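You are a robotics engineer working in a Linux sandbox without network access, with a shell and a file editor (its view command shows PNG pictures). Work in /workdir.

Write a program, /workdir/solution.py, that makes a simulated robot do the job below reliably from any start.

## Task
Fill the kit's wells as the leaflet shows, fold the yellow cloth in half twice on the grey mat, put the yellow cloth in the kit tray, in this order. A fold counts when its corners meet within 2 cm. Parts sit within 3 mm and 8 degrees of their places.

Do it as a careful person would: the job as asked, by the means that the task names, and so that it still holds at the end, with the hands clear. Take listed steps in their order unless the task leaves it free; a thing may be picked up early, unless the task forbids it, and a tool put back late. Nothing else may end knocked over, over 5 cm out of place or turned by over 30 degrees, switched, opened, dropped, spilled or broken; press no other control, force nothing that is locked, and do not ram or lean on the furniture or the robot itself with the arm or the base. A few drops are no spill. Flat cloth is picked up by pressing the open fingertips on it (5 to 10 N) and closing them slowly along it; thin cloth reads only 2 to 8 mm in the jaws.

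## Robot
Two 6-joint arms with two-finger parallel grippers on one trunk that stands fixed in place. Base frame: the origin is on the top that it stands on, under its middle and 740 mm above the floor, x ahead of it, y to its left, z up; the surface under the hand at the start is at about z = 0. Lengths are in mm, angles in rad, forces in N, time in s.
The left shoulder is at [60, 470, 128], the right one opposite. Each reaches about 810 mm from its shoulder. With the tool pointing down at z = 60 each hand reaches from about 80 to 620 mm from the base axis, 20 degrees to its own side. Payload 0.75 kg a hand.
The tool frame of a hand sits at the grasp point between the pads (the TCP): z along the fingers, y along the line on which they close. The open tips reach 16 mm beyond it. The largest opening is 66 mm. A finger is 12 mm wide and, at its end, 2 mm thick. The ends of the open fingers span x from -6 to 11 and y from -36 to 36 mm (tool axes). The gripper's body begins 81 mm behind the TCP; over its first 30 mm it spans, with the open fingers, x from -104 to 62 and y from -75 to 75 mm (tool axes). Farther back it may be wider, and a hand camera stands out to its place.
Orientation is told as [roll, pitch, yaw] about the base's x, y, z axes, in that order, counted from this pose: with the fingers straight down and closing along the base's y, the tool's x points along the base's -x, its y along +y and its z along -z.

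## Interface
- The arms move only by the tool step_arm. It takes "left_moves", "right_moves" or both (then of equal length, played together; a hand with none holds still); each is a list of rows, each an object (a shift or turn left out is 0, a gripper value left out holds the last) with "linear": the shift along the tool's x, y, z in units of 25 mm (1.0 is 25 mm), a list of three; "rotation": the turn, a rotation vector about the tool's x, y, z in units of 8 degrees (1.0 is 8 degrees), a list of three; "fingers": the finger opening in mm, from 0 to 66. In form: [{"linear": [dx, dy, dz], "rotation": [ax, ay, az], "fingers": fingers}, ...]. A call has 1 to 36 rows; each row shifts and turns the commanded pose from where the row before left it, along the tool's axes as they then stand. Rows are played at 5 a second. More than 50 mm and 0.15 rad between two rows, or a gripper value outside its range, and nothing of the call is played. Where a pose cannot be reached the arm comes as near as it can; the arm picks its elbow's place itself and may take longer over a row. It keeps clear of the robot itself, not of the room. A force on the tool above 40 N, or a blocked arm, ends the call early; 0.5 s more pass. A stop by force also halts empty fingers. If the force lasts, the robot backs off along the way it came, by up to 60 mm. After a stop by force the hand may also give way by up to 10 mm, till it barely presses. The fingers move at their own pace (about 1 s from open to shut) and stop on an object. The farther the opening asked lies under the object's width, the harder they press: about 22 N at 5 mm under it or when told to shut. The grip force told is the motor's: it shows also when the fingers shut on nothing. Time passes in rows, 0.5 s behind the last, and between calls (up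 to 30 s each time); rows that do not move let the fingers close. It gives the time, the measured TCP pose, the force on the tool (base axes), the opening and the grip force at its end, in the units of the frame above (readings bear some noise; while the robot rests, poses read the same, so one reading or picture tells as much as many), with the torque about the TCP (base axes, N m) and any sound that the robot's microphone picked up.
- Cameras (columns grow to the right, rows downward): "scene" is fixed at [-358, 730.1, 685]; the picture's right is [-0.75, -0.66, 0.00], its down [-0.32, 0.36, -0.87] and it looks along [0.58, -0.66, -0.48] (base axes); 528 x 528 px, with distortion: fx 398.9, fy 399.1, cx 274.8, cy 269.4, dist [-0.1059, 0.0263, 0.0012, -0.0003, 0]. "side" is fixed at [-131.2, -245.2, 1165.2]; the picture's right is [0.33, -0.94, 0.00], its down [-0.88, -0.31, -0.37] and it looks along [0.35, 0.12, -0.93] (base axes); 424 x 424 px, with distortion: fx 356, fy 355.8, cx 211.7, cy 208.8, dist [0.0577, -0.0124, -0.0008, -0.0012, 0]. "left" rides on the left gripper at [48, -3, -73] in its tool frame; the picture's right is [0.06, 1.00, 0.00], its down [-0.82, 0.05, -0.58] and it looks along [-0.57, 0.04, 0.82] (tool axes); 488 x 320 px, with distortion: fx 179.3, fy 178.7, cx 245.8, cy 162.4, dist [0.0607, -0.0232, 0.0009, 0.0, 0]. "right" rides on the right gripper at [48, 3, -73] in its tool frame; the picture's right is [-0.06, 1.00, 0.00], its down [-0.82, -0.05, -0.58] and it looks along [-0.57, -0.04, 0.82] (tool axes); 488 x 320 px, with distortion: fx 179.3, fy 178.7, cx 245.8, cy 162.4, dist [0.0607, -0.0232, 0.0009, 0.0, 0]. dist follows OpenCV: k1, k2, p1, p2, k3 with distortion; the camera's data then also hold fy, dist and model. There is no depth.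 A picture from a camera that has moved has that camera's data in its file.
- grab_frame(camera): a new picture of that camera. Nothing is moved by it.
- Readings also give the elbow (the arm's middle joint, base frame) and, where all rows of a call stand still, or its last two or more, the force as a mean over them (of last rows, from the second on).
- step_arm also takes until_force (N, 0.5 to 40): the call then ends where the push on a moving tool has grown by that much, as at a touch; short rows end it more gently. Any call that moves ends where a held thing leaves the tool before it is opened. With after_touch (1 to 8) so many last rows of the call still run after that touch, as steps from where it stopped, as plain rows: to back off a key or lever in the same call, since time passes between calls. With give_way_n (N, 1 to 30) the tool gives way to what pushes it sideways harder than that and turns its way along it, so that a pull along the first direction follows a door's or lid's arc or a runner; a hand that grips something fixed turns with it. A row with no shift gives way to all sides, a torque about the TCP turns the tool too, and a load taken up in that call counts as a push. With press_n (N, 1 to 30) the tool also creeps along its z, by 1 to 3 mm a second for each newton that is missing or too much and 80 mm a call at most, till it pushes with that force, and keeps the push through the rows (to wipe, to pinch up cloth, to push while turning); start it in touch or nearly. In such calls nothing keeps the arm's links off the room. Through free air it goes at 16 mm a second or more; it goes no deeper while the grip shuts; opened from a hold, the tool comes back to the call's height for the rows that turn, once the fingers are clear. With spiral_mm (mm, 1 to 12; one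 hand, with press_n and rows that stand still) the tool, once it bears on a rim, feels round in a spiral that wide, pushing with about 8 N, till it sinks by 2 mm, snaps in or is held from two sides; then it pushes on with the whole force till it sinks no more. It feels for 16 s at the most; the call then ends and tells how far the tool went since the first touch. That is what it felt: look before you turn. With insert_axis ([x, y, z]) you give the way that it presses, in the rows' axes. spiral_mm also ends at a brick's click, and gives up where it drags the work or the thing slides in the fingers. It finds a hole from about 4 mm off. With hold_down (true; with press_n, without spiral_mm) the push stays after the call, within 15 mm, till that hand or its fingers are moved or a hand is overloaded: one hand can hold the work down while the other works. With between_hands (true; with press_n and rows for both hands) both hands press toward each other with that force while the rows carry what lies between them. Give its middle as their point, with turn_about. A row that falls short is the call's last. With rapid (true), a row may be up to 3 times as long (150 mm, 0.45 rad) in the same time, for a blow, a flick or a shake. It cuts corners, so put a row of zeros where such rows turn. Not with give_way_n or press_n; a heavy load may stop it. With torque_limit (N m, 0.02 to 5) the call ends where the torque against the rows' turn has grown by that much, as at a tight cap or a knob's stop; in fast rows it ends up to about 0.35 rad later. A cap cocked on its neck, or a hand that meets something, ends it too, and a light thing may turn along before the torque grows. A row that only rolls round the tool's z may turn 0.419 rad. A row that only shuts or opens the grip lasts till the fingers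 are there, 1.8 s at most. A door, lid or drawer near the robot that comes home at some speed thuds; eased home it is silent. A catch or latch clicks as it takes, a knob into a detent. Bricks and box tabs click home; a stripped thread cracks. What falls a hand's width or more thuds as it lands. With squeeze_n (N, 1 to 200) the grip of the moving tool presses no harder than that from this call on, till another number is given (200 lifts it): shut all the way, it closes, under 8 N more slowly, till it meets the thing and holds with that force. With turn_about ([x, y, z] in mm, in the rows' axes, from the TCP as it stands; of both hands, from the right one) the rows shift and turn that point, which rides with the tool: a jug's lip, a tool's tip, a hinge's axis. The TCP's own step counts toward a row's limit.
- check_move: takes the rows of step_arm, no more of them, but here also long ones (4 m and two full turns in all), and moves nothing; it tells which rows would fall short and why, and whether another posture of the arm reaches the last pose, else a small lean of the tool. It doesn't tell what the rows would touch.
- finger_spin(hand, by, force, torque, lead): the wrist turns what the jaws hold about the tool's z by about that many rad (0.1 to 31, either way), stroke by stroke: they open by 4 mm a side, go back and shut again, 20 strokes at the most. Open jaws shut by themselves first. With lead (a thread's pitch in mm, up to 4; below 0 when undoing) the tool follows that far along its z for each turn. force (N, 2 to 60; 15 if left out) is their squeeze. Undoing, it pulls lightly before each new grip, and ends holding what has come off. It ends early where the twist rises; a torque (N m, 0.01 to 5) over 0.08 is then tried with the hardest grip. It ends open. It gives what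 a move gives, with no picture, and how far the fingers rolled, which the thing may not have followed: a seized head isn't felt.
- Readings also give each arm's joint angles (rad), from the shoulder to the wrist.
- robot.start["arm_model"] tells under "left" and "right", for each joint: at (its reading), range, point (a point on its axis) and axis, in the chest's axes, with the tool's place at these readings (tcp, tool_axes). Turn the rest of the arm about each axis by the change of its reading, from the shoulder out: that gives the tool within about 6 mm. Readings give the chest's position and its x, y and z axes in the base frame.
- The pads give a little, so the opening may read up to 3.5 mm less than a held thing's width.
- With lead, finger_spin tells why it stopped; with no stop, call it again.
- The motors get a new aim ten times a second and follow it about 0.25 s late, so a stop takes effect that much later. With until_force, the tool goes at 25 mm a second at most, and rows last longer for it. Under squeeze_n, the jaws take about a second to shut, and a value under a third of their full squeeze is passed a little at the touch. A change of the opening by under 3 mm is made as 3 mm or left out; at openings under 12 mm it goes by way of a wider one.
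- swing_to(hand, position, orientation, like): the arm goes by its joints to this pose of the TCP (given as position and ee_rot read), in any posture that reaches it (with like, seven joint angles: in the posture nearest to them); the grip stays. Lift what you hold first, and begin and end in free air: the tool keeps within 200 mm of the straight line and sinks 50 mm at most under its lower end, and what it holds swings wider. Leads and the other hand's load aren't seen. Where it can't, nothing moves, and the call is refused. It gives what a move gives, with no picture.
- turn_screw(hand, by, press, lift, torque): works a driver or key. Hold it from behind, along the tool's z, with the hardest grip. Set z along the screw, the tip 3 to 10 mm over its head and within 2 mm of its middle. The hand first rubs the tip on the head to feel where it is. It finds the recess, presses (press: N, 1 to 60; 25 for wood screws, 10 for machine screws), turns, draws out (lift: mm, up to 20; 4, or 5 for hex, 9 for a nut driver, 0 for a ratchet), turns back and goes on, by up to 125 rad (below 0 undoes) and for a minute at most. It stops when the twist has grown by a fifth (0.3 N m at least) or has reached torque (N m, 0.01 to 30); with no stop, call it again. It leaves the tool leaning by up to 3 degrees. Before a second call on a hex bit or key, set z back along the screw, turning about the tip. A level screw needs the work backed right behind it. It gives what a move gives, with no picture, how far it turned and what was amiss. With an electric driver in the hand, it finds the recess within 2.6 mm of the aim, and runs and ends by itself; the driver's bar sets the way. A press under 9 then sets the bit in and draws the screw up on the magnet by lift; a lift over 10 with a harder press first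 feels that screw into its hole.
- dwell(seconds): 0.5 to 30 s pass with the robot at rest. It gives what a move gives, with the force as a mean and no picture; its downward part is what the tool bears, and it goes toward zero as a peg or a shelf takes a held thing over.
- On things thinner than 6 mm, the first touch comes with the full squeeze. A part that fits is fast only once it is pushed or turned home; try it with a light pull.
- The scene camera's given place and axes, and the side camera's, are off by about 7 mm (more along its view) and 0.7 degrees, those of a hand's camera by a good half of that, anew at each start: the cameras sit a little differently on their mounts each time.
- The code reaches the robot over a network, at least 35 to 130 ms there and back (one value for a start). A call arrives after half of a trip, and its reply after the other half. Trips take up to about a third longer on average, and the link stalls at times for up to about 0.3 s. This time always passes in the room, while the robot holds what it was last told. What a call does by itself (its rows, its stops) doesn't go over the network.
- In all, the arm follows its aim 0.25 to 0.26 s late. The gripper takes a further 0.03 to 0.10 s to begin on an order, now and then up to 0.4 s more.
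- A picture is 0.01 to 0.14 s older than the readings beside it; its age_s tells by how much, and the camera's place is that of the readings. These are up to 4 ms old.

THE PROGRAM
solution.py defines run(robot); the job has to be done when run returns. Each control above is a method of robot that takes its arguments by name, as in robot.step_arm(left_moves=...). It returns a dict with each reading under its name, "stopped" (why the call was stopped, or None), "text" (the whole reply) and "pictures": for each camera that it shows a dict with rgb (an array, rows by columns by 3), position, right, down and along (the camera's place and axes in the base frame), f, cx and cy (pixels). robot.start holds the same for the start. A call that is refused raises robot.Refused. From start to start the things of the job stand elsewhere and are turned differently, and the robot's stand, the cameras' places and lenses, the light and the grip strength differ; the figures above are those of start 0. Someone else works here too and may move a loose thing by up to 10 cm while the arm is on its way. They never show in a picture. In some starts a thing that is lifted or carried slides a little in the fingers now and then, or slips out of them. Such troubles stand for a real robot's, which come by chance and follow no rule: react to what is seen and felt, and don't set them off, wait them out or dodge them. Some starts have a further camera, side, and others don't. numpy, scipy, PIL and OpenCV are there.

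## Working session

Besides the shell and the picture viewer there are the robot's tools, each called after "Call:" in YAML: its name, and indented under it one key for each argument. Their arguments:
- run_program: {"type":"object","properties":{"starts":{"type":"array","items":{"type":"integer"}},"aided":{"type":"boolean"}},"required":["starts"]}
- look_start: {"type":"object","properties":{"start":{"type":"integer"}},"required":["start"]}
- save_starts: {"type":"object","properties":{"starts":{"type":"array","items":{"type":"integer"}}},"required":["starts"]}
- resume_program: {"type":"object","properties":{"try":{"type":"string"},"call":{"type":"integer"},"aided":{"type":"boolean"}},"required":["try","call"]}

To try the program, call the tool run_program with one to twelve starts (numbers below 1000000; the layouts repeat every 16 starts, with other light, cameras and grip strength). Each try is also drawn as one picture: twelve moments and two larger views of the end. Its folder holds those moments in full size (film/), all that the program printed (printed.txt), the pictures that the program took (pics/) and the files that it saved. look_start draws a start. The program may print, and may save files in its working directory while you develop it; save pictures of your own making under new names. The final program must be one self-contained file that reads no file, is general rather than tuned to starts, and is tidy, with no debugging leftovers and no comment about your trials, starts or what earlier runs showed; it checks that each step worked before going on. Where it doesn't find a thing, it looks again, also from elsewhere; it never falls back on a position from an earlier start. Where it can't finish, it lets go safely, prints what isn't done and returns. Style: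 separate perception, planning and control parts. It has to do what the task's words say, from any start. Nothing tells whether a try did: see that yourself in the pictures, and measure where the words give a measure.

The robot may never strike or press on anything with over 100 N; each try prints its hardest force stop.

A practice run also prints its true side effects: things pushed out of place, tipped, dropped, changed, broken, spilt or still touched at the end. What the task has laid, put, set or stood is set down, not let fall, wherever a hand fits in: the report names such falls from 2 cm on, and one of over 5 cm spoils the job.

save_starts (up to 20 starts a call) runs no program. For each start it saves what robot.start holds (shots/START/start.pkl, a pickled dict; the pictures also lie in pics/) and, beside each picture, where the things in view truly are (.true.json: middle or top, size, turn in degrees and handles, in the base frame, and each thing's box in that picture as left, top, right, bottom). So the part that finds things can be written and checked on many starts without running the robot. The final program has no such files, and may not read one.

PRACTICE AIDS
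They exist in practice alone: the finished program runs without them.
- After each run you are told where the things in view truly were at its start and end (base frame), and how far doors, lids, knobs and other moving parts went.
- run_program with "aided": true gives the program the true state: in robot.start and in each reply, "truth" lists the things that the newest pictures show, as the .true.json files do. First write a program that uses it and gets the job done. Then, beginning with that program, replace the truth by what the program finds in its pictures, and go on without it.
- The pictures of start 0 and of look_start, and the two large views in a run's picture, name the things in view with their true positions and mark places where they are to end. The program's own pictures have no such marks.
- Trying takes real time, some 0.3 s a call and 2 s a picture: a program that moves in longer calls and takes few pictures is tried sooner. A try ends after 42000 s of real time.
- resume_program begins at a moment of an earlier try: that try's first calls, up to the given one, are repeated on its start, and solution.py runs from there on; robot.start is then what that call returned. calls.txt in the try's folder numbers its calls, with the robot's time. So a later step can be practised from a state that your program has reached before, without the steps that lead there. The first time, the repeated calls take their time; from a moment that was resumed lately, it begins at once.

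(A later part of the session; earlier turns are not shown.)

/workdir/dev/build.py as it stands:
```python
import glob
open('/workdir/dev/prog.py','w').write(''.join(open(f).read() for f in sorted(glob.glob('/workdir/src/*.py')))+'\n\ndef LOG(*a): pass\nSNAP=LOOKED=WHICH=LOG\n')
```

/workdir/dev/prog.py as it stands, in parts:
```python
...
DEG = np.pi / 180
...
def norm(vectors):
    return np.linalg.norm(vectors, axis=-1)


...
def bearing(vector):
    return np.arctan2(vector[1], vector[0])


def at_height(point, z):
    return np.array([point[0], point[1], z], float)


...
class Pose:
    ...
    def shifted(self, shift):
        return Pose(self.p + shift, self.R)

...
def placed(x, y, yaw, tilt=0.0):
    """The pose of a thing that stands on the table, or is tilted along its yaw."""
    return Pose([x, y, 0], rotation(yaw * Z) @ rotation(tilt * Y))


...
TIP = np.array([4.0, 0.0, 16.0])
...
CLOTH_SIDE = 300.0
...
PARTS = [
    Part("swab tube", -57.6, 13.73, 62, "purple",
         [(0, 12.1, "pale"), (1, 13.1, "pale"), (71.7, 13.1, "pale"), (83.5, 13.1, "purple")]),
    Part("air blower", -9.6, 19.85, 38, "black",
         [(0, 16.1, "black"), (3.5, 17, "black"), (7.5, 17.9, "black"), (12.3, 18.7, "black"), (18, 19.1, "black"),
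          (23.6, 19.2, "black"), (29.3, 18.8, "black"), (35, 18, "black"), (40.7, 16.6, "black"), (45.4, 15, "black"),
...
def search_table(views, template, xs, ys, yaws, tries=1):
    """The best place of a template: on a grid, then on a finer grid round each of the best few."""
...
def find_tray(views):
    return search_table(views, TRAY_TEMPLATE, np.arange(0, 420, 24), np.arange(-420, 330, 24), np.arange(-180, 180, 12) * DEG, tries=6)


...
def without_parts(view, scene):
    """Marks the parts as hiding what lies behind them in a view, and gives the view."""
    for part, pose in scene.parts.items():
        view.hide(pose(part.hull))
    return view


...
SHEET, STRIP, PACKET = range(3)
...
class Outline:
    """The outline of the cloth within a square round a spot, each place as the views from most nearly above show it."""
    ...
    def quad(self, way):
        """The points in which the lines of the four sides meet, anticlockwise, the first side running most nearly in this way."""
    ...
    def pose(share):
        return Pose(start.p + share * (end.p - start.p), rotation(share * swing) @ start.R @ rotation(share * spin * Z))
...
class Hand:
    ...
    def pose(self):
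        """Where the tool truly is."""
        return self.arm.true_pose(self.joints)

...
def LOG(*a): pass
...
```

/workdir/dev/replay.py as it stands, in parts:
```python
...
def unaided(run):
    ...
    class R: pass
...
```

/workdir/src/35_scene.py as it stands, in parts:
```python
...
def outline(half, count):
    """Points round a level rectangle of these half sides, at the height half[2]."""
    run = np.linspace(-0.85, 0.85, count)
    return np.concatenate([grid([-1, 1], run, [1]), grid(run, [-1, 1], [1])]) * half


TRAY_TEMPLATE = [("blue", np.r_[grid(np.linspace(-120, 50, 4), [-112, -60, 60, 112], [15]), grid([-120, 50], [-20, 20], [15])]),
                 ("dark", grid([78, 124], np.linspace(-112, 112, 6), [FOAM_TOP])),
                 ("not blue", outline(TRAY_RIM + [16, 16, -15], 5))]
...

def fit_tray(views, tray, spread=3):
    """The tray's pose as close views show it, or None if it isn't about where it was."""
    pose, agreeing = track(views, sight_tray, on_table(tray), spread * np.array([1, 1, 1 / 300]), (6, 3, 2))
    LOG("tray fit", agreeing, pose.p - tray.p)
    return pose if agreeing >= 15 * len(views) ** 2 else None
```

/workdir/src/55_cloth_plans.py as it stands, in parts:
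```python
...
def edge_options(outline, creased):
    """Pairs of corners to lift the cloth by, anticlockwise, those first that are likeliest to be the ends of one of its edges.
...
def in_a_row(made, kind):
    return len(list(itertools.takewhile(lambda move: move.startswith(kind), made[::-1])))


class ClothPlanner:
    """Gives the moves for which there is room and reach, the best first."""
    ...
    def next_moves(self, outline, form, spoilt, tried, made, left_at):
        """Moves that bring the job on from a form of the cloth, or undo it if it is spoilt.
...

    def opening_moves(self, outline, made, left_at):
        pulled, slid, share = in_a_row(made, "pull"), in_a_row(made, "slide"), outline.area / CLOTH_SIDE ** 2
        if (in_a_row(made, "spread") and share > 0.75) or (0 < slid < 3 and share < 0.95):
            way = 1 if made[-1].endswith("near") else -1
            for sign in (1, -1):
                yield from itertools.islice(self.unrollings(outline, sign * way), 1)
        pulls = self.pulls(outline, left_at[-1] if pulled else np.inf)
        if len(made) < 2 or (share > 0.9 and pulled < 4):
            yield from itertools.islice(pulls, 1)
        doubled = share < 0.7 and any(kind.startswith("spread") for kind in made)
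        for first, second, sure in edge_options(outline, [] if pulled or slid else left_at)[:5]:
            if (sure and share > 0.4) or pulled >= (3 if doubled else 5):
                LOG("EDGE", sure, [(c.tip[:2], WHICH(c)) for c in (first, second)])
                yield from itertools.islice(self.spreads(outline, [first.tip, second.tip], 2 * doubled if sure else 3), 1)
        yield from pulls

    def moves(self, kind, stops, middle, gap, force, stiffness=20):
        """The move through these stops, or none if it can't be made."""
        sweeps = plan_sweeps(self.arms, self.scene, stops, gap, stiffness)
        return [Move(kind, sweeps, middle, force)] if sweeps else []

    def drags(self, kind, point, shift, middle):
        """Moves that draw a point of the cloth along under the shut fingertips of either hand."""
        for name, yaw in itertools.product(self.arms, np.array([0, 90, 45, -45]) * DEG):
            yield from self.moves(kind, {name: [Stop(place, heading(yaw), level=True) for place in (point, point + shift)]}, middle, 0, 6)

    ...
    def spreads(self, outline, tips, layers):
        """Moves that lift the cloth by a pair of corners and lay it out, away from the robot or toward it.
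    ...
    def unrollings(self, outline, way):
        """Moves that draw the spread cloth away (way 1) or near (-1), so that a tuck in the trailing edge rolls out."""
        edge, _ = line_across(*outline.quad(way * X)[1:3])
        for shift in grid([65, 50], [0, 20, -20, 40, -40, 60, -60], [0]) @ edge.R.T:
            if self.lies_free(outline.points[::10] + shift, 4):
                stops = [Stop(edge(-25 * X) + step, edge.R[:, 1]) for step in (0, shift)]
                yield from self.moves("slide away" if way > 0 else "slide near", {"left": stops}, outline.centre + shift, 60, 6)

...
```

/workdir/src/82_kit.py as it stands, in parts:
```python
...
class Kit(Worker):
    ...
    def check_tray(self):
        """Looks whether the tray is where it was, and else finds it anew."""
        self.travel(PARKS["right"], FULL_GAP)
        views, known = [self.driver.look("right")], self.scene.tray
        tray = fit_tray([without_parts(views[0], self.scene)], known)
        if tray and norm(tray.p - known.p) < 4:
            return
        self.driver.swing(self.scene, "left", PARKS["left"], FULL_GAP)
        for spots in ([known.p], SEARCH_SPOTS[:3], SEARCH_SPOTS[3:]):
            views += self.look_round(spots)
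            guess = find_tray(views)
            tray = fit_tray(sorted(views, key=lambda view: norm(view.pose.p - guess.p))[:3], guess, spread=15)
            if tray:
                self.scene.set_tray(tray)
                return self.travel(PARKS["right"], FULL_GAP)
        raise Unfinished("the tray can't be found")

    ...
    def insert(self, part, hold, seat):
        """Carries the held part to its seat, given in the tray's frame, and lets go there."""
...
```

```bash
cd /workdir; python3 - <<'E'
p='src/55_cloth_plans.py'; s=open(p).read()
old=s[s.index('    def opening_moves'):s.index('    def moves(self, kind')]
new='''    def opening_moves(self, outline, made, left_at):
        """Moves that flatten the cloth.

        A deep tuck in its far edge rolls up a corner when it is slid out.  So it is lifted out instead, and the cloth is spread away
        from the robot only when it lies nearly open or pulls bring no more.
        """
        pulled, slid, share = in_a_row(made, "pull"), in_a_row(made, "slide"), outline.area / CLOTH_SIDE ** 2
        if (in_a_row(made, "spread") and share > (0.82 if made[-1] == "spread away" else 0.75)) or (0 < slid < 3 and share < 0.95):
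            way = 1 if made[-1].endswith("near") else -1
            for sign in (1, -1):
                yield from itertools.islice(self.unrollings(outline, sign * way), 1)
        pulls = self.pulls(outline, left_at[-1] if pulled else np.inf)
        if len(made) < 2 or (share > 0.9 and pulled < 4):
            yield from itertools.islice(pulls, 1)
        doubled = share < 0.7 and any(kind.startswith("spread") for kind in made)
        for first, second, sure in edge_options(outline, [] if pulled or slid else left_at)[:5]:
            if (sure and share > 0.4) or pulled >= (3 if doubled else 5):
                LOG("EDGE", sure, [(c.tip[:2], WHICH(c)) for c in (first, second)])
                for move in itertools.islice(self.spreads(outline, [first.tip, second.tip], 2 * doubled if sure else 3), 1):
                    if move.kind == "spread away" and share < 0.84 and 0 < pulled < 4:
                        yield from itertools.islice(pulls, 1)
                    yield move
        yield from pulls

'''
s=s.replace(old,new); open(p,'w').write(s)
p='src/35_scene.py'; s=open(p).read()
s=s.replace('''def fit_tray(views, tray, spread=3):
    """The tray's pose as close views show it, or None if it isn't about where it was."""''','''def fit_tray(views, tray, spread=3, least=15):
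    """The tray's pose as close views show it, or None if too few of its edge points are about where they were."""''').replace("agreeing >= 15 * len(views) ** 2","agreeing >= least * len(views) ** 2")
open(p,'w').write(s)
p='src/82_kit.py'; s=open(p).read()
s=s.replace("tray = fit_tray([without_parts(views[0], self.scene)], known)","tray = fit_tray([without_parts(views[0], self.scene)], known, least=60)")
open(p,'w').write(s)
E
python3 dev/build.py
echo "tray fit counts at check_tray:"; for f in runs/0{42,59,60}_start*/log.txt; do grep -A1 -h "again \|RESULT second fold" $f | grep "tray fit" | awk '{print $5}'; done | sort -n | tr '\n' ' '; echo
cat > /tmp/a.py <<'E'
import sys; sys.path.insert(0,'/workdir/dev')
from replay import *
P.LOG=lambda *a: None
run=sys.argv[1]
arms,sc,views,looks=unaided(run); sc.parts={p:sc.tray*p.well for p in PARTS}; sc.seated=list(PARTS)
pl=ClothPlanner(arms,sc)
for k,made in ((2,['pull','pull']),(3,['pull','pull','spread away'])):
    L=looks[k]; o=Outline(L,sc,at_height(np.mean([v.pose.p for v in L],0),0),400,2)
    left=[np.array([100.,0,0])] if k==2 else [pl.square([103,y,6]) for y in (122,-122)]
    for m in itertools.islice(pl.next_moves(o,SHEET,False,made,made,left),2):
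        print(run,k,round(o.area/900),m.kind,{n:(np.round(s.poses[0](TIP)[:2]),np.round(s.poses[-1](TIP)[:2])) for n,s in m.sweeps.items()},np.round(o.quad(X)[:,:2]).tolist())
E
(python3 /tmp/a.py 065_start265 & python3 /tmp/a.py 065_start271; wait)
```

```text
tray fit counts at check_tray:
77 84 84 84 88 88 88 89 89 90 91 91 92 92 93 93 93 93 94 94 94 94 94 94 95 95 95 95 96 96 96 96 97 97 98 98 98 98 99 99 99 99 99 99 100 100 100 100 100 101 101 101 101 101 102 102 102 102 102 102 102 102 102 102 103 103 103 103 103 103 103 104 104 104 104 104 104 104 104 105 105 105 105 106 106 106 106 107 107 107 107 107 107 107 107 107 107 108 108 109 109 109 109 109 109 109 110 110 110 110 111 112 112 113 113 113 114 115 115 115 116 117 118 118 118 119 119 121 122 122 122 123 125 125 126 126 126 127 128 129 129 130 130 130 135 145 
065_start265 2 81 pull {'left': (array([249., 270.]), array([365., 365.]))} [[107.0, -63.0], [400.0, 20.0], [253.0, 294.0], [47.0, 152.0]]
065_start265 2 81 spread away {'right': (array([117., -31.]), array([358.,  37.])), 'left': (array([362.,  46.]), array([358., 293.]))} [[107.0, -63.0], [400.0, 20.0], [253.0, 294.0], [47.0, 152.0]]
065_start265 3 77 spread near {'left': (array([153., 249.]), array([100., 338.])), 'right': (array([215., -10.]), array([100.,  72.]))} [[189.0, -29.0], [390.0, 14.0], [389.0, 311.0], [123.0, 256.0]]
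065_start265 3 77 pull {'left': (array([200., -13.]), array([ 83., -39.]))} [[189.0, -29.0], [390.0, 14.0], [389.0, 311.0], [123.0, 256.0]]
065_start271 2 75 pull {'left': (array([285., 265.]), array([379., 362.]))} [[91.0, -42.0], [375.0, 38.0], [294.0, 286.0], [52.0, 183.0]]
065_start271 2 75 spread away {'right': (array([104.,  -8.]), array([358.,  37.])), 'left': (array([351.,  62.]), array([358., 293.]))} [[91.0, -42.0], [375.0, 38.0], [294.0, 286.0], [52.0, 183.0]]
065_start271 3 78 spread near {'left': (array([149., 255.]), array([100., 338.])), 'right': (array([205.,  -5.]), array([100.,  72.]))} [[179.0, -24.0], [386.0, 16.0], [382.0, 311.0], [118.0, 264.0]]
065_start271 3 78 pull {'left': (array([191.,  -9.]), array([ 88., -29.]))} [[179.0, -24.0], [386.0, 16.0], [382.0, 311.0], [118.0, 264.0]]
```

```bash
cd /workdir; cat > /tmp/c.py <<'E'
import sys; sys.path.insert(0,'/workdir/dev')
from replay import *
import types
P.LOG=lambda *a: print('    ',*[np.round(x,1) if isinstance(x,np.ndarray) else x for x in a])
arms,sc,views,looks=unaided('065_start269')
by={v.pic:v for v in views}
vs=[by[n] for n in ('080','076','106')]
g=find_tray(vs); print('guess',g.p,bearing(g.R[:,0])/DEG); t=fit_tray(sorted(vs,key=lambda v:norm(v.pose.p-g.p))[:3],g,spread=15); print(t and t.p)
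E
python3 /tmp/c.py; for n in 262 263 266 268 270 272 273; do echo $n; done | xargs -P2 -I{} sh -c 'python3 dev/replay.py 065_start{} > /tmp/r{}.txt 2>&1'; for n in 262 263 266 268 270 272 273; do echo "== $n"; sed 's/\[ /[/g' /tmp/r$n.txt | awk '{printf "%s(%s) ", $8, $14} END {print ""}'; done
```

```text
guess [  20. -194.    0.] -178.0
     tray fit 32 [-1.5 -0.   0. ]
None
== 262
24(20.9) 66(63.4) 75(26.3) 79(29.1) 79(26.6) 88(11.6) 96(4.4) 49(5.7) 24(12.4) 49(10.7) 88(14.5) 96(3.9) 49(4.4) 49(5.8) 25(2.5) -224](2.5) 
== 263
27(24.0) 64(22.4) 87(25.3) 87(4.0) 96(4.4) 49(2.9) 25(1.7) -220](1.5) 
== 266
20(28.5) 49(29.3) 72(15.2) 84(20.8) 86(12.9) 94(7.1) 94(13.2) 96(4.4) 49(3.8) 25(2.7) -221](1.8) 
== 268
24(58.1) 60(74.1) 85(24.7) 83(18.4) 86(12.1) 96(3.2) 49(2.6) 25(2.4) 24(3.0) 
== 270
27(40.2) 77(10.4) 89(22.8) 87(11.8) 96(3.0) 49(4.7) 25(3.2) -222](1.0) 
== 272
31(57.9) 76(10.3) 89(22.9) 87(17.1) 96(3.5) 48(6.3) 25(3.4) -223](1.8) 
== 273
23(27.2) 51(89.5) 81(11.0) 87(11.0) 96(7.0) 49(5.0) 49(5.7) 25(2.7) -226](3.6) 
```

```bash
cd /workdir; grep -n "def search_table" -A22 src/*.py | cut -d- -f3-; grep -n "def look_round" -A16 src/*.py | cut -d- -f3-; grep -n "TRAY_TEMPLATE =" -A6 src/*.py | cut -d- -f3- | cut -c1-200
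python3 - <<'E'
p='src/35_scene.py'; s=open(p).read()
s=s.replace('''def fit_tray(views''','''def find_moved_tray(views, known):
    """The tray's pose, sought round where it was and then all over the table; None if the views don't show it."""
    xs, ys, turns = known.p[0] + np.arange(-108, 109, 12), known.p[1] + np.arange(-108, 109, 12), bearing(known.R[:, 0]) + np.arange(-24, 25, 6) * DEG
    for search in (lambda: search_table(views, TRAY_TEMPLATE, xs, ys, turns, tries=6), lambda: find_tray(views)):
        guess = search()
        tray = fit_tray(sorted(views, key=lambda view: norm(view.pose.p - guess.p))[:3], guess, spread=15)
        if tray:
            return tray
    return None


def fit_tray(views''')
open(p,'w').write(s)
p='src/82_kit.py'; s=open(p).read()
old=s[s.index("            guess = find_tray(views)"):s.index("            if tray:\n                self.scene.set_tray")]
s=s.replace(old,"            tray = find_moved_tray(views, known)\n"); open(p,'w').write(s)
E
python3 dev/build.py; cat > /tmp/c.py <<'E'
import sys,time; sys.path.insert(0,'/workdir/dev')
from replay import *
P.LOG=lambda *a: print('    ',*[np.round(x,1) if isinstance(x,np.ndarray) else x for x in a])
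arms,sc,views,looks=unaided('065_start269')
by={v.pic:v for v in views}
for vs,known in (([by[n] for n in ('080','076','106')],sc.tray),([by['080'],by['091'],by['109']],sc.tray),([by['080'],by['109']],sc.tray),
                 ([v for v in views[:16] if v.hand=='right'][-3:],sc.tray.shifted([70,-60,0])),([v for v in views[:16] if v.hand=='right'][:3],sc.tray*placed(-50,40,.2))):
    t0=time.time(); t=find_moved_tray(vs,known); print(t and (t.p.round(1),round(bearing(t.R[:,0])/DEG,1)),round(time.time()-t0,1))
E
python3 /tmp/c.py
```

```text
src/30_views.py:126:def search_table(views, template, xs, ys, yaws, tries=1):
    """The best place of a template: on a grid, then on a finer grid round each of the best few."""
    places, results = grid(xs, ys, yaws), []
    steps = np.array([axis[1] - axis[0] for axis in (xs, ys, yaws)])
    coarse = likeness_on_table(views, template, places)
    for _ in range(tries):
        best = places[coarse.argmax()]
        coarse[(abs(places - best) < 1.5 * steps).all(1)] = -np.inf
        near = best + steps * grid(*[np.linspace(-1, 1, 9)] * 3)
        scores = likeness_on_table(views, template, near)
        results.append((scores.max(), near[scores >= scores.max() - 0.02 * abs(scores.max())].mean(0)))
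    return placed(*max(results, key=lambda result: result[0])[1])


@dataclass
class Edge:
    """Points on an edge of a thing, each with the edge's direction and a direction out of the thing."""
    points: np.ndarray
    along: np.ndarray
    outward: np.ndarray

    @staticmethod
    def line(start, end, outward, count):
src/60_control.py:266:    def look_round(self, spots, close=False):
        """Views of these spots of the table, each from several sides and from above all parts."""
        views = []
        for spot in spots:
            for pose in lookouts(self.hand.arm, self.scene, spot, close):
                self.travel(pose, FULL_GAP)
                views.append(self.driver.look(self.name))
        return views
112, -60, 60, 112], [15]), grid([-120, 50], [-20, 20], [15])]),
                 ("dark", grid([78, 124], np.linspace(-112, 112, 6), [FOAM_TOP])),
                 ("not blue", outline(TRAY_RIM + [16, 16, -15], 5))]
MAT_TEMPLATE = [("not wood", outline(MAT_HALF - [12, 12, 0], 12)), ("wood", outline(MAT_HALF + [12, 12, 0], 12))]


def leaflet_face(up, across):
     tray fit 486 [-1.4  6.6  0. ]
(array([  88.3, -218.4,    0. ]), np.float64(0.0)) 0.6
     tray fit 175 [-1.2  4.4  0. ]
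(array([  88.5, -237. ,    0. ]), np.float64(-0.1)) 0.5
     tray fit 22 [ 0.8 -0.5  0. ]
     tray fit 0 [0. 0. 0.]
None 1.1
     tray fit 495 [-0.7 -2.2  0. ]
(array([ 131.7, -218.9,    0. ]), np.float64(0.2)) 0.3
     tray fit 528 [-0.9  5.   0. ]
(array([ 131.7, -219.1,    0. ]), np.float64(0.2)) 0.3
```

```bash
cd /workdir; grep -h "tray fit" runs/036_start*/log.txt runs/037_start*/log.txt | awk '$5>200{print $5}' | sort -n | tr '\n' ' '; echo
sed -i 's/guess, spread=15)$/guess, spread=15, least=25)/' src/35_scene.py
python3 dev/build.py && python3 dev/final.py && diff final.py old/final_065.py; python3 /tmp/c.py; python3 /tmp/dryfinal.py 262 2>&1 | tail -2 | cut -c1-200
cp final.py solution.py; cp final.py old/final_066.py; rm -rf old/066_src; cp -r src old/066_src
```

```text
413 434 530 
undefined []
unused []
2638 lines, longest 169
744,756c744,745
< def find_moved_tray(views, known):
<     """The tray's pose, sought round where it was and then all over the table; None if the views don't show it."""
<     xs, ys, turns = known.p[0] + np.arange(-108, 109, 12), known.p[1] + np.arange(-108, 109, 12), bearing(known.R[:, 0]) + np.arange(-24, 25, 6) * DEG
<     for search in (lambda: search_table(views, TRAY_TEMPLATE, xs, ys, turns, tries=6), lambda: find_tray(views)):
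<         guess = search()
<         tray = fit_tray(sorted(views, key=lambda view: norm(view.pose.p - guess.p))[:3], guess, spread=15, least=25)
<         if tray:
<             return tray
<     return None
< 
< 
< def fit_tray(views, tray, spread=3, least=15):
<     """The tray's pose as close views show it, or None if too few of its edge points are about where they were."""
---
> def fit_tray(views, tray, spread=3):
>     """The tray's pose as close views show it, or None if it isn't about where it was."""
758c747
<     return pose if agreeing >= least * len(views) ** 2 else None
---
>     return pose if agreeing >= 15 * len(views) ** 2 else None
1692,1696d1680
<         """Moves that flatten the cloth.
< 
<         A deep tuck in its far edge rolls up a corner when it is slid out.  So it is lifted out instead, and the cloth is spread away
<         from the robot only when it lies nearly open or pulls bring no more.
<         """
1698c1682
<         if (in_a_row(made, "spread") and share > (0.82 if made[-1] == "spread away" else 0.75)) or (0 < slid < 3 and share < 0.95):
---
>         if (in_a_row(made, "spread") and share > 0.75) or (0 < slid < 3 and share < 0.95):
1708,1711c1692
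<                 for move in itertools.islice(self.spreads(outline, [first.tip, second.tip], 2 * doubled if sure else 3), 1):
<                     if move.kind == "spread away" and share < 0.84 and 0 < pulled < 4:
<                         yield from itertools.islice(pulls, 1)
<                     yield move
---
>                 yield from itertools.islice(self.spreads(outline, [first.tip, second.tip], 2 * doubled if sure else 3), 1)
2401c2382
<         tray = fit_tray([without_parts(views[0], self.scene)], known, least=60)
---
>         tray = fit_tray([without_parts(views[0], self.scene)], known)
2407c2388,2389
<             tray = find_moved_tray(views, known)
---
>             guess = find_tray(views)
>             tray = fit_tray(sorted(views, key=lambda view: norm(view.pose.p - guess.p))[:3], guess, spread=15)
     tray fit 486 [-1.4  6.6  0. ]
(array([  88.3, -218.4,    0. ]), np.float64(0.0)) 0.3
     tray fit 175 [-1.2  4.4  0. ]
     tray fit 18 [0.3 0.1 0. ]
None 0.9
     tray fit 22 [ 0.8 -0.5  0. ]
     tray fit 0 [0. 0. 0.]
None 0.6
     tray fit 495 [-0.7 -2.2  0. ]
(array([ 131.7, -218.9,    0. ]), np.float64(0.2)) 0.3
     tray fit 528 [-0.9  5.   0. ]
(array([ 131.7, -219.1,    0. ]), np.float64(0.2)) 0.3
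Done: the wells are filled, and the cloth is folded twice and lies in the tray.
```

Call:
run_program:
  starts: [274,275,276,277,278,279,280,281,282,283,284,285]

```text
start 274: the program ran to its end; ended at 2067 s after 1296 calls; force stops 0; side effects: none; picture: runs/067_start274/film.png
truly, at the start (base frame, mm): swab tube middle [318.0, -190.0, 42.0], turned 9.0 degrees; air blower middle [322.0, -406.0, 49.0], turned 173.0 degrees; dust brush middle [314.0, -60.0, 35.0], turned -148.0 degrees; spray bottle middle [508.0, -360.0, 51.0], turned 13.0 degrees; putty jar middle [343.0, -321.0, 23.0], turned -48.0 degrees; yellow cloth middle [225.0, 87.0, 22.0], its own corners [[141.0, 137.0, 5.0], [207.0, 84.0, 1.0], [187.0, 32.0, 9.0], [271.0, 189.0, 1.0]], 26% lying open; grey mat top [272.0, -70.0, 0.0], turned -90.0 degrees; kit tray top [93.0, -220.0, 4.0], turned -90.0 degrees; scrap tray middle [237.0, 685.0, 12.0], turned -90.0 degrees; kit tray middle [125.0, -220.0, 15.0], turned -90.0 degrees; leaflet middle [436.0, 860.0, 133.0], turned -90.0 degrees; new charging board middle [107.0, 700.0, 15.0], turned -90.0 degrees; parts board middle [107.0, 700.0, 7.0], turned -90.0 degrees
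truly, at the end (base frame, mm): swab tube middle [225.0, -278.0, 46.0], turned 8.0 degrees; air blower middle [226.0, -230.0, 53.0], turned -143.0 degrees; dust brush middle [226.0, -320.0, 39.0], turned -178.0 degrees; spray bottle middle [225.0, -122.0, 55.0], turned 57.0 degrees; putty jar middle [225.0, -175.0, 27.0], turned -19.0 degrees; yellow cloth middle [90.0, -221.0, 9.0], its own corners [[25.0, -149.0, 17.0], [49.0, -168.0, 26.0], [17.0, -156.0, 5.0], [40.0, -159.0, 6.0]], 26% lying open; grey mat top [272.0, -70.0, 0.0], turned -90.0 degrees; kit tray top [93.0, -220.0, 4.0], turned -90.0 degrees; kit tray middle [125.0, -220.0, 15.0], turned -90.0 degrees; scrap tray middle [237.0, 685.0, 12.0], turned -90.0 degrees; new charging board middle [107.0, 700.0, 15.0], turned -90.0 degrees; parts board middle [107.0, 700.0, 7.0], turned -90.0 degrees; leaflet middle [494.0, 34.0, 133.0], turned -93.0 degrees
Not done: put the folded cloth in the tray.  Reason: the cloth lies in the tray, but its corners may not meet.

start 275: the program ran to its end; ended at 2733 s after 1583 calls; force stops 0; side effects: none; picture: runs/067_start275/film.png
truly, at the start (base frame, mm): swab tube middle [306.0, 11.0, 42.0], turned -102.0 degrees; air blower middle [336.0, -263.0, 49.0], turned 91.0 degrees; dust brush middle [398.0, -360.0, 35.0], turned -177.0 degrees; spray bottle middle [311.0, -344.0, 51.0], turned -143.0 degrees; putty jar middle [416.0, -433.0, 23.0], turned -75.0 degrees; yellow cloth middle [233.0, 100.0, 22.0], its own corners [[152.0, 150.0, 5.0], [220.0, 94.0, 1.0], [197.0, 60.0, 22.0], [280.0, 206.0, 1.0]], 24% lying open; grey mat top [272.0, -70.0, 0.0], turned -90.0 degrees; kit tray top [93.0, -220.0, 4.0], turned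 -90.0 degrees; scrap tray middle [237.0, 685.0, 12.0], turned -90.0 degrees; kit tray middle [125.0, -220.0, 15.0], turned -90.0 degrees; leaflet middle [527.0, -95.0, 133.0], turned -91.0 degrees; leaflet middle [436.0, 860.0, 133.0], turned -90.0 degrees; new charging board middle [107.0, 700.0, 15.0], turned -90.0 degrees; parts board middle [107.0, 700.0, 7.0], turned -90.0 degrees
truly, at the end (base frame, mm): swab tube middle [225.0, -278.0, 46.0], turned -107.0 degrees; air blower middle [227.0, -230.0, 53.0], turned 105.0 degrees; dust brush middle [225.0, -318.0, 39.0], turned -171.0 degrees; spray bottle middle [227.0, -122.0, 55.0], turned -99.0 degrees; putty jar middle [226.0, -173.0, 27.0], turned -20.0 degrees; yellow cloth middle [90.0, -222.0, 9.0], its own corners [[-4.0, -192.0, 5.0], [34.0, -151.0, 14.0], [50.0, -124.0, 16.0], [36.0, -164.0, 22.0]], 30% lying open; grey mat top [272.0, -70.0, 0.0], turned -90.0 degrees; kit tray top [93.0, -220.0, 4.0], turned -90.0 degrees; kit tray middle [125.0, -220.0, 15.0], turned -90.0 degrees; scrap tray middle [237.0, 685.0, 12.0], turned -90.0 degrees; new charging board middle [107.0, 700.0, 15.0], turned -90.0 degrees; parts board middle [107.0, 700.0, 7.0], turned -90.0 degrees; leaflet middle [527.0, -95.0, 133.0], turned -91.0 degrees
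Not done: put the folded cloth in the tray.  Reason: the cloth lies in the tray, but its corners may not meet.

start 276: the program ran to its end; ended at 2797 s after 1656 calls; force stops 0; side effects: none; picture: runs/067_start276/film.png
truly, at the start (base frame, mm): swab tube middle [264.0, -8.0, 42.0], turned 162.0 degrees; air blower middle [323.0, -110.0, 49.0], turned -92.0 degrees; dust brush middle [325.0, -4.0, 35.0], turned -9.0 degrees; spray bottle middle [334.0, -186.0, 51.0], turned 121.0 degrees; putty jar middle [325.0, -302.0, 23.0], turned 23.0 degrees; yellow cloth middle [151.0, 102.0, 20.0], its own corners [[68.0, 150.0, 6.0], [132.0, 86.0, 1.0], [170.0, -30.0, 27.0], [228.0, 200.0, 1.0]], 31% lying open; grey mat top [272.0, -70.0, 0.0], turned -90.0 degrees; kit tray top [93.0, -220.0, 4.0], turned -90.0 degrees; leaflet middle [500.0, -136.0, 133.0], turned -92.0 degrees; kit tray middle [125.0, -220.0, 15.0], turned -90.0 degrees
truly, at the end (base frame, mm): swab tube middle [224.0, -278.0, 46.0], turned 88.0 degrees; air blower middle [225.0, -230.0, 53.0], turned -91.0 degrees; dust brush middle [224.0, -320.0, 39.0], turned -40.0 degrees; spray bottle middle [227.0, -120.0, 55.0], turned 135.0 degrees; putty jar middle [226.0, -175.0, 27.0], turned 53.0 degrees; yellow cloth middle [201.0, 104.0, 5.0], its own corners [[182.0, 199.0, 1.0], [177.0, 195.0, 8.0], [187.0, 206.0, 7.0], [189.0, 202.0, 5.0]], 27% lying open; grey mat top [272.0, -70.0, 0.0], turned -90.0 degrees; kit tray top [92.0, -220.0, 4.0], turned -90.0 degrees; kit tray middle [124.0, -220.0, 15.0], turned -90.0 degrees; leaflet middle [500.0, -136.0, 133.0], turned -92.0 degrees
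Not done: put the folded cloth in the tray.  Reason: the cloth doesn't come to lie as it should.

start 277: the program ran to its end; ended at 820 s after 530 calls; force stops 0; side effects: none; picture: runs/067_start277/film.png
truly, at the start (base frame, mm): swab tube middle [354.0, -346.0, 42.0], turned 5.0 degrees; air blower middle [310.0, -440.0, 49.0], turned -113.0 degrees; dust brush middle [347.0, -68.0, 35.0], turned -154.0 degrees; spray bottle middle [374.0, -245.0, 51.0], turned -150.0 degrees; putty jar middle [298.0, -242.0, 23.0], turned -179.0 degrees; yellow cloth middle [220.0, 62.0, 23.0], its own corners [[167.0, 145.0, 7.0], [204.0, 58.0, 1.0], [152.0, 38.0, 1.0], [315.0, 104.0, 1.0]], 23% lying open; grey mat top [272.0, -70.0, 0.0], turned -90.0 degrees; kit tray top [93.0, -220.0, 4.0], turned -90.0 degrees; kit tray middle [125.0, -220.0, 15.0], turned -90.0 degrees; leaflet middle [524.0, -128.0, 133.0], turned -93.0 degrees; scrap tray middle [237.0, 685.0, 12.0], turned -90.0 degrees; leaflet middle [436.0, 860.0, 133.0], turned -90.0 degrees
truly, at the end (base frame, mm): swab tube middle [225.0, -278.0, 46.0], turned 34.0 degrees; air blower middle [226.0, -230.0, 53.0], turned -68.0 degrees; dust brush middle [225.0, -319.0, 39.0], turned -170.0 degrees; spray bottle middle [225.0, -122.0, 55.0], turned -120.0 degrees; putty jar middle [226.0, -175.0, 27.0], turned 120.0 degrees; yellow cloth middle [91.0, -221.0, 8.0], its own corners [[24.0, -149.0, 10.0], [21.0, -153.0, 5.0], [19.0, -149.0, 7.0], [27.0, -145.0, 10.0]], 27% lying open; grey mat top [272.0, -70.0, 0.0], turned -90.0 degrees; kit tray top [93.0, -220.0, 4.0], turned -90.0 degrees; kit tray middle [125.0, -220.0, 15.0], turned -90.0 degrees; scrap tray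 middle [237.0, 685.0, 12.0], turned -90.0 degrees; parts board middle [107.0, 700.0, 7.0], turned -90.0 degrees; leaflet middle [524.0, -128.0, 133.0], turned -93.0 degrees
Done: the wells are filled, and the cloth is folded twice and lies in the tray.

start 278: the program ran to its end; ended at 1017 s after 633 calls; force stops 0; side effects: none; picture: runs/067_start278/film.png
truly, at the start (base frame, mm): swab tube middle [247.0, -26.0, 42.0], turned 55.0 degrees; air blower middle [333.0, -232.0, 49.0], turned -8.0 degrees; dust brush middle [361.0, -5.0, 35.0], turned 151.0 degrees; spray bottle middle [268.0, -422.0, 51.0], turned -173.0 degrees; putty jar middle [376.0, -393.0, 23.0], turned -88.0 degrees; yellow cloth middle [208.0, 52.0, 21.0], its own corners [[151.0, 126.0, 6.0], [201.0, 50.0, 1.0], [159.0, 36.0, 39.0], [279.0, 141.0, 1.0]], 26% lying open; grey mat top [272.0, -70.0, 0.0], turned -90.0 degrees; kit tray top [93.0, -220.0, 4.0], turned -90.0 degrees; kit tray middle [125.0, -220.0, 15.0], turned -90.0 degrees; scrap tray middle [237.0, 685.0, 12.0], turned -90.0 degrees; leaflet middle [436.0, 860.0, 133.0], turned -90.0 degrees; leaflet middle [526.0, -70.0, 133.0], turned -90.0 degrees; new charging board middle [107.0, 700.0, 15.0], turned -90.0 degrees; parts board middle [107.0, 700.0, 7.0], turned -90.0 degrees
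truly, at the end (base frame, mm): swab tube middle [227.0, -278.0, 46.0], turned 40.0 degrees; air blower middle [226.0, -230.0, 53.0], turned 7.0 degrees; dust brush middle [225.0, -319.0, 39.0], turned 121.0 degrees; spray bottle middle [226.0, -122.0, 55.0], turned -129.0 degrees; putty jar middle [226.0, -175.0, 27.0], turned -42.0 degrees; yellow cloth middle [89.0, -211.0, 8.0], its own corners [[20.0, -143.0, 5.0], [22.0, -140.0, 9.0], [20.0, -139.0, 11.0], [18.0, -143.0, 12.0]], 26% lying open; grey mat top [272.0, -70.0, 0.0], turned -90.0 degrees; kit tray top [93.0, -220.0, 4.0], turned -90.0 degrees; kit tray middle [125.0, -220.0, 15.0], turned -90.0 degrees; scrap tray middle [237.0, 685.0, 12.0], turned -90.0 degrees; new charging board middle [107.0, 700.0, 15.0], turned -90.0 degrees; parts board middle [107.0, 700.0, 7.0], turned -90.0 degrees; leaflet middle [526.0, -70.0, 133.0], turned -90.0 degrees
Done: the wells are filled, and the cloth is folded twice and lies in the tray.

start 279: the program ran to its end; ended at 1082 s after 631 calls; force stops 0; side effects: none; picture: runs/067_start279/film.png
truly, at the start (base frame, mm): swab tube middle [296.0, -68.0, 42.0], turned -47.0 degrees; air blower middle [362.0, -46.0, 49.0], turned -31.0 degrees; dust brush middle [352.0, -259.0, 35.0], turned -70.0 degrees; spray bottle middle [447.0, -370.0, 51.0], turned 78.0 degrees; putty jar middle [334.0, -174.0, 23.0], turned 36.0 degrees; yellow cloth middle [201.0, 108.0, 19.0], its own corners [[154.0, 202.0, 27.0], [191.0, 116.0, 1.0], [152.0, 33.0, 15.0], [283.0, 182.0, 1.0]], 31% lying open; grey mat top [272.0, -70.0, 0.0], turned -90.0 degrees; kit tray top [93.0, -220.0, 4.0], turned -90.0 degrees; scrap tray middle [237.0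, 685.0, 12.0], turned -90.0 degrees; kit tray middle [125.0, -220.0, 15.0], turned -90.0 degrees; leaflet middle [526.0, -93.0, 133.0], turned -90.0 degrees; leaflet middle [436.0, 860.0, 133.0], turned -90.0 degrees; new charging board middle [107.0, 700.0, 15.0], turned -90.0 degrees; parts board middle [107.0, 700.0, 7.0], turned -90.0 degrees
truly, at the end (base frame, mm): swab tube middle [225.0, -278.0, 46.0], turned -61.0 degrees; air blower middle [225.0, -229.0, 53.0], turned -29.0 degrees; dust brush middle [225.0, -320.0, 39.0], turned -69.0 degrees; spray bottle middle [225.0, -122.0, 55.0], turned 77.0 degrees; putty jar middle [225.0, -175.0, 27.0], turned 51.0 degrees; yellow cloth middle [94.0, -221.0, 8.0], its own corners [[20.0, -155.0, 5.0], [37.0, -162.0, 14.0], [33.0, -150.0, 23.0], [28.0, -150.0, 24.0]], 27% lying open; grey mat top [272.0, -70.0, 0.0], turned -90.0 degrees; kit tray top [93.0, -220.0, 4.0], turned -90.0 degrees; kit tray middle [125.0, -220.0, 15.0], turned -90.0 degrees; scrap tray middle [237.0, 685.0, 12.0], turned -90.0 degrees; new charging board middle [107.0, 700.0, 15.0], turned -90.0 degrees; parts board middle [107.0, 700.0, 7.0], turned -90.0 degrees; leaflet middle [526.0, -93.0, 133.0], turned -90.0 degrees
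Done: the wells are filled, and the cloth is folded twice and lies in the tray.

start 280: the program ran to its end; ended at 505 s after 345 calls; force stops 0; side effects: none; picture: runs/067_start280/film.png
truly, at the start (base frame, mm): swab tube middle [286.0, -36.0, 42.0], turned 13.0 degrees; air blower middle [366.0, -389.0, 49.0], turned -4.0 degrees; dust brush middle [224.0, -36.0, 35.0], turned 114.0 degrees; spray bottle middle [278.0, -337.0, 51.0], turned 105.0 degrees; putty jar middle [311.0, -190.0, 23.0], turned 74.0 degrees; yellow cloth middle [176.0, 66.0, 20.0], its own corners [[96.0, 117.0, 1.0], [166.0, 70.0, 1.0], [130.0, 17.0, 16.0], [233.0, 173.0, 1.0]], 26% lying open; grey mat top [222.0, -70.0, 0.0], turned -90.0 degrees; kit tray top [43.0, -220.0, 4.0], turned -90.0 degrees; scrap tray middle [187.0, 685.0, 12.0], turned -90.0 degrees; kit tray middle [75.0, -220.0, 15.0], turned -90.0 degrees; leaflet middle [386.0, 860.0, 133.0], turned -90.0 degrees
truly, at the end (base frame, mm): swab tube middle [176.0, -278.0, 46.0], turned 14.0 degrees; air blower middle [175.0, -230.0, 53.0], turned 56.0 degrees; dust brush middle [176.0, -320.0, 39.0], turned 99.0 degrees; spray bottle middle [175.0, -122.0, 55.0], turned 151.0 degrees; putty jar middle [175.0, -175.0, 27.0], turned 89.0 degrees; yellow cloth middle [43.0, -222.0, 8.0], its own corners [[-24.0, -152.0, 11.0], [-23.0, -152.0, 5.0], [-23.0, -149.0, 6.0], [-26.0, -148.0, 10.0]], 27% lying open; grey mat top [222.0, -70.0, 0.0], turned -90.0 degrees; kit tray top [43.0, -220.0, 4.0], turned -90.0 degrees; kit tray middle [75.0, -220.0, 15.0], turned -90.0 degrees; scrap tray middle [187.0, 685.0, 12.0], turned -90.0 degrees; leaflet middle [476.0, -70.0, 133.0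], turned -90.0 degrees; parts board middle [57.0, 700.0, 7.0], turned -90.0 degrees
Done: the wells are filled, and the cloth is folded twice and lies in the tray.

start 281: the program ran to its end; ended at 875 s after 529 calls; force stops 0; side effects: none; picture: runs/067_start281/film.png
truly, at the start (base frame, mm): swab tube middle [353.0, -131.0, 42.0], turned 37.0 degrees; air blower middle [362.0, -301.0, 49.0], turned -117.0 degrees; dust brush middle [324.0, -407.0, 35.0], turned 98.0 degrees; spray bottle middle [355.0, 51.0, 51.0], turned -41.0 degrees; putty jar middle [282.0, -474.0, 23.0], turned -63.0 degrees; yellow cloth middle [197.0, 106.0, 20.0], its own corners [[131.0, 180.0, 4.0], [184.0, 104.0, 1.0], [154.0, 90.0, 33.0], [279.0, 196.0, 1.0]], 25% lying open; grey mat top [272.0, -70.0, 0.0], turned -90.0 degrees; kit tray top [93.0, -220.0, 4.0], turned -90.0 degrees; scrap tray middle [237.0, 685.0, 12.0], turned -90.0 degrees; leaflet middle [511.0, -96.0, 133.0], turned -92.0 degrees; kit tray middle [125.0, -220.0, 15.0], turned -90.0 degrees; leaflet middle [436.0, 860.0, 133.0], turned -90.0 degrees
truly, at the end (base frame, mm): swab tube middle [226.0, -278.0, 46.0], turned 36.0 degrees; air blower middle [225.0, -229.0, 53.0], turned -162.0 degrees; dust brush middle [225.0, -319.0, 39.0], turned 128.0 degrees; spray bottle middle [225.0, -122.0, 55.0], turned -41.0 degrees; putty jar middle [225.0, -174.0, 27.0], turned -3.0 degrees; yellow cloth middle [92.0, -222.0, 8.0], its own corners [[26.0, -149.0, 12.0], [24.0, -154.0, 5.0], [22.0, -151.0, 9.0], [29.0, -147.0, 10.0]], 27% lying open; grey mat top [272.0, -70.0, 0.0], turned -90.0 degrees; kit tray top [93.0, -220.0, 4.0], turned -90.0 degrees; kit tray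 middle [125.0, -220.0, 15.0], turned -90.0 degrees; scrap tray middle [237.0, 685.0, 12.0], turned -90.0 degrees; parts board middle [107.0, 700.0, 7.0], turned -90.0 degrees; leaflet middle [511.0, -96.0, 133.0], turned -92.0 degrees
Done: the wells are filled, and the cloth is folded twice and lies in the tray.

start 282: the program ran to its end; ended at 2013 s after 1305 calls; force stops 0; side effects: none; picture: runs/067_start282/film.png
truly, at the start (base frame, mm): swab tube middle [300.0, -216.0, 42.0], turned 75.0 degrees; air blower middle [318.0, -405.0, 49.0], turned -74.0 degrees; dust brush middle [353.0, -128.0, 35.0], turned -60.0 degrees; spray bottle middle [329.0, -300.0, 51.0], turned -113.0 degrees; putty jar middle [378.0, -214.0, 23.0], turned -69.0 degrees; yellow cloth middle [139.0, 89.0, 23.0], its own corners [[79.0, 157.0, 14.0], [120.0, 85.0, 1.0], [68.0, 62.0, 7.0], [245.0, 115.0, 1.0]], 23% lying open; grey mat top [272.0, -70.0, 0.0], turned -90.0 degrees; kit tray top [93.0, -220.0, 4.0], turned -90.0 degrees; scrap tray middle [237.0, 685.0, 12.0], turned -90.0 degrees; kit tray middle [125.0, -220.0, 15.0], turned -90.0 degrees; leaflet middle [436.0, 860.0, 133.0], turned -90.0 degrees; new charging board middle [107.0, 700.0, 15.0], turned -90.0 degrees; parts board middle [107.0, 700.0, 7.0], turned -90.0 degrees; leaflet middle [533.0, -81.0, 133.0], turned -90.0 degrees
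truly, at the end (base frame, mm): swab tube middle [226.0, -278.0, 46.0], turned 75.0 degrees; air blower middle [227.0, -230.0, 53.0], turned -29.0 degrees; dust brush middle [225.0, -318.0, 39.0], turned -76.0 degrees; spray bottle middle [226.0, -123.0, 55.0], turned -83.0 degrees; putty jar middle [225.0, -175.0, 27.0], turned -54.0 degrees; yellow cloth middle [192.0, 199.0, 2.0], its own corners [[101.0, 337.0, 1.0], [60.0, 69.0, 10.0], [306.0, 48.0, 1.0], [309.0, 343.0, 1.0]], 92% lying open; grey mat top [272.0, -70.0, 0.0], turned -90.0 degrees; kit tray top [93.0, -220.0, 4.0], turned -90.0 degrees; kit tray middle [125.0, -220.0, 15.0], turned -90.0 degrees; leaflet middle [533.0, -81.0, 133.0], turned -90.0 degrees
Not done: fold the cloth twice, put the folded cloth in the tray.  Reason: the cloth doesn't come to lie as it should.

start 283: the program ran to its end; ended at 2018 s after 1196 calls; force stops 0; side effects: none; picture: runs/067_start283/film.png
truly, at the start (base frame, mm): swab tube middle [303.0, -67.0, 42.0], turned -129.0 degrees; air blower middle [231.0, -413.0, 49.0], turned 85.0 degrees; dust brush middle [389.0, -97.0, 35.0], turned -158.0 degrees; spray bottle middle [405.0, -331.0, 51.0], turned 56.0 degrees; putty jar middle [335.0, -170.0, 23.0], turned 34.0 degrees; yellow cloth middle [151.0, 38.0, 21.0], its own corners [[81.0, 98.0, 5.0], [137.0, 35.0, 1.0], [122.0, 3.0, 45.0], [184.0, 134.0, 1.0]], 23% lying open; grey mat top [272.0, -70.0, 0.0], turned -90.0 degrees; kit tray top [93.0, -220.0, 4.0], turned -90.0 degrees; scrap tray middle [237.0, 685.0, 12.0], turned -90.0 degrees; kit tray middle [125.0, -220.0, 15.0], turned -90.0 degrees; leaflet middle [436.0, 860.0, 133.0], turned -90.0 degrees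; new charging board middle [107.0, 700.0, 15.0], turned -90.0 degrees; leaflet middle [526.0, -70.0, 133.0], turned -90.0 degrees; parts board middle [107.0, 700.0, 7.0], turned -90.0 degrees
truly, at the end (base frame, mm): swab tube middle [225.0, -278.0, 46.0], turned -144.0 degrees; air blower middle [226.0, -230.0, 53.0], turned 115.0 degrees; dust brush middle [225.0, -319.0, 39.0], turned 142.0 degrees; spray bottle middle [225.0, -122.0, 55.0], turned 101.0 degrees; putty jar middle [226.0, -175.0, 27.0], turned 48.0 degrees; yellow cloth middle [92.0, -220.0, 8.0], its own corners [[21.0, -153.0, 5.0], [43.0, -159.0, 12.0], [29.0, -148.0, 9.0], [29.0, -151.0, 12.0]], 27% lying open; grey mat top [272.0, -70.0, 0.0], turned -90.0 degrees; kit tray top [93.0, -220.0, 4.0], turned -90.0 degrees; kit tray middle [125.0, -220.0, 15.0], turned -90.0 degrees; scrap tray middle [237.0, 685.0, 12.0], turned -90.0 degrees; new charging board middle [107.0, 700.0, 15.0], turned -90.0 degrees; parts board middle [107.0, 700.0, 7.0], turned -90.0 degrees; leaflet middle [526.0, -70.0, 133.0], turned -90.0 degrees
Not done: put the folded cloth in the tray.  Reason: the cloth lies in the tray, but its corners may not meet.

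start 284: the program ran to its end; ended at 447 s after 295 calls; force stops 0; side effects: none; picture: runs/067_start284/film.png
truly, at the start (base frame, mm): swab tube middle [353.0, 23.0, 42.0], turned 160.0 degrees; air blower middle [311.0, -51.0, 49.0], turned -8.0 degrees; dust brush middle [331.0, -145.0, 35.0], turned 135.0 degrees; spray bottle middle [376.0, -217.0, 51.0], turned -71.0 degrees; putty jar middle [376.0, -402.0, 23.0], turned -127.0 degrees; yellow cloth middle [113.0, 116.0, 20.0], its own corners [[45.0, 178.0, 4.0], [105.0, 121.0, 1.0], [67.0, 81.0, 35.0], [168.0, 216.0, 1.0]], 27% lying open; grey mat top [272.0, -70.0, 0.0], turned -90.0 degrees; kit tray top [93.0, -220.0, 4.0], turned -90.0 degrees; leaflet middle [528.0, -72.0, 133.0], turned -91.0 degrees; kit tray middle [125.0, -220.0, 15.0], turned -90.0 degrees
truly, at the end (base frame, mm): swab tube middle [227.0, -278.0, 46.0], turned 144.0 degrees; air blower middle [225.0, -230.0, 53.0], turned -8.0 degrees; dust brush middle [225.0, -319.0, 39.0], turned 119.0 degrees; spray bottle middle [225.0, -122.0, 55.0], turned -41.0 degrees; putty jar middle [226.0, -175.0, 27.0], turned -82.0 degrees; yellow cloth middle [92.0, -220.0, 7.0], its own corners [[24.0, -148.0, 10.0], [26.0, -150.0, 5.0], [29.0, -145.0, 5.0], [26.0, -145.0, 7.0]], 27% lying open; grey mat top [272.0, -70.0, 0.0], turned -90.0 degrees; kit tray top [93.0, -220.0, 4.0], turned -90.0 degrees; kit tray middle [125.0, -220.0, 15.0], turned -90.0 degrees; scrap tray middle [237.0, 685.0, 12.0], turned -90.0 degrees; parts board middle [107.0, 700.0, 7.0], turned -90.0 degrees; leaflet middle [528.0, -72.0, 133.0], turned -91.0 degrees
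Done: the wells are filled, and the cloth is folded twice and lies in the tray.

start 285: the program ran to its end; ended at 480 s after 300 calls; force stops 0; side effects: none; picture: runs/067_start285/film.png
truly, at the start (base frame, mm): swab tube middle [338.0, 3.0, 42.0], turned 64.0 degrees; air blower middle [360.0, -377.0, 49.0], turned -96.0 degrees; dust brush middle [259.0, -16.0, 35.0], turned 178.0 degrees; spray bottle middle [315.0, -234.0, 51.0], turned -35.0 degrees; putty jar middle [324.0, -312.0, 23.0], turned 71.0 degrees; yellow cloth middle [169.0, 60.0, 20.0], its own corners [[102.0, 128.0, 1.0], [162.0, 65.0, 1.0], [119.0, 28.0, 29.0], [228.0, 160.0, 1.0]], 26% lying open; grey mat top [272.0, -70.0, 0.0], turned -90.0 degrees; kit tray top [93.0, -220.0, 4.0], turned -90.0 degrees; leaflet middle [507.0, -87.0, 133.0], turned -94.0 degrees; kit tray middle [125.0, -220.0, 15.0], turned -90.0 degrees
truly, at the end (base frame, mm): swab tube middle [225.0, -277.0, 46.0], turned 50.0 degrees; air blower middle [225.0, -230.0, 53.0], turned -81.0 degrees; dust brush middle [225.0, -319.0, 39.0], turned 149.0 degrees; spray bottle middle [226.0, -122.0, 55.0], turned -20.0 degrees; putty jar middle [226.0, -175.0, 27.0], turned 101.0 degrees; yellow cloth middle [92.0, -222.0, 7.0], its own corners [[23.0, -151.0, 11.0], [23.0, -153.0, 5.0], [23.0, -149.0, 6.0], [25.0, -147.0, 8.0]], 27% lying open; grey mat top [272.0, -70.0, 0.0], turned -90.0 degrees; kit tray top [93.0, -220.0, 4.0], turned -90.0 degrees; kit tray middle [125.0, -220.0, 15.0], turned -90.0 degrees; scrap tray middle [237.0, 685.0, 12.0], turned -90.0 degrees; parts board middle [107.0, 700.0, 7.0], turned -90.0 degrees; leaflet middle [507.0, -87.0, 133.0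], turned -94.0 degrees
Done: the wells are filled, and the cloth is folded twice and lies in the tray.
```

```bash
cd /workdir; cmp solution.py runs/067_start285/solution.py && echo "solution.py is the file just tried"
```

```text
solution.py is the file just tried
```

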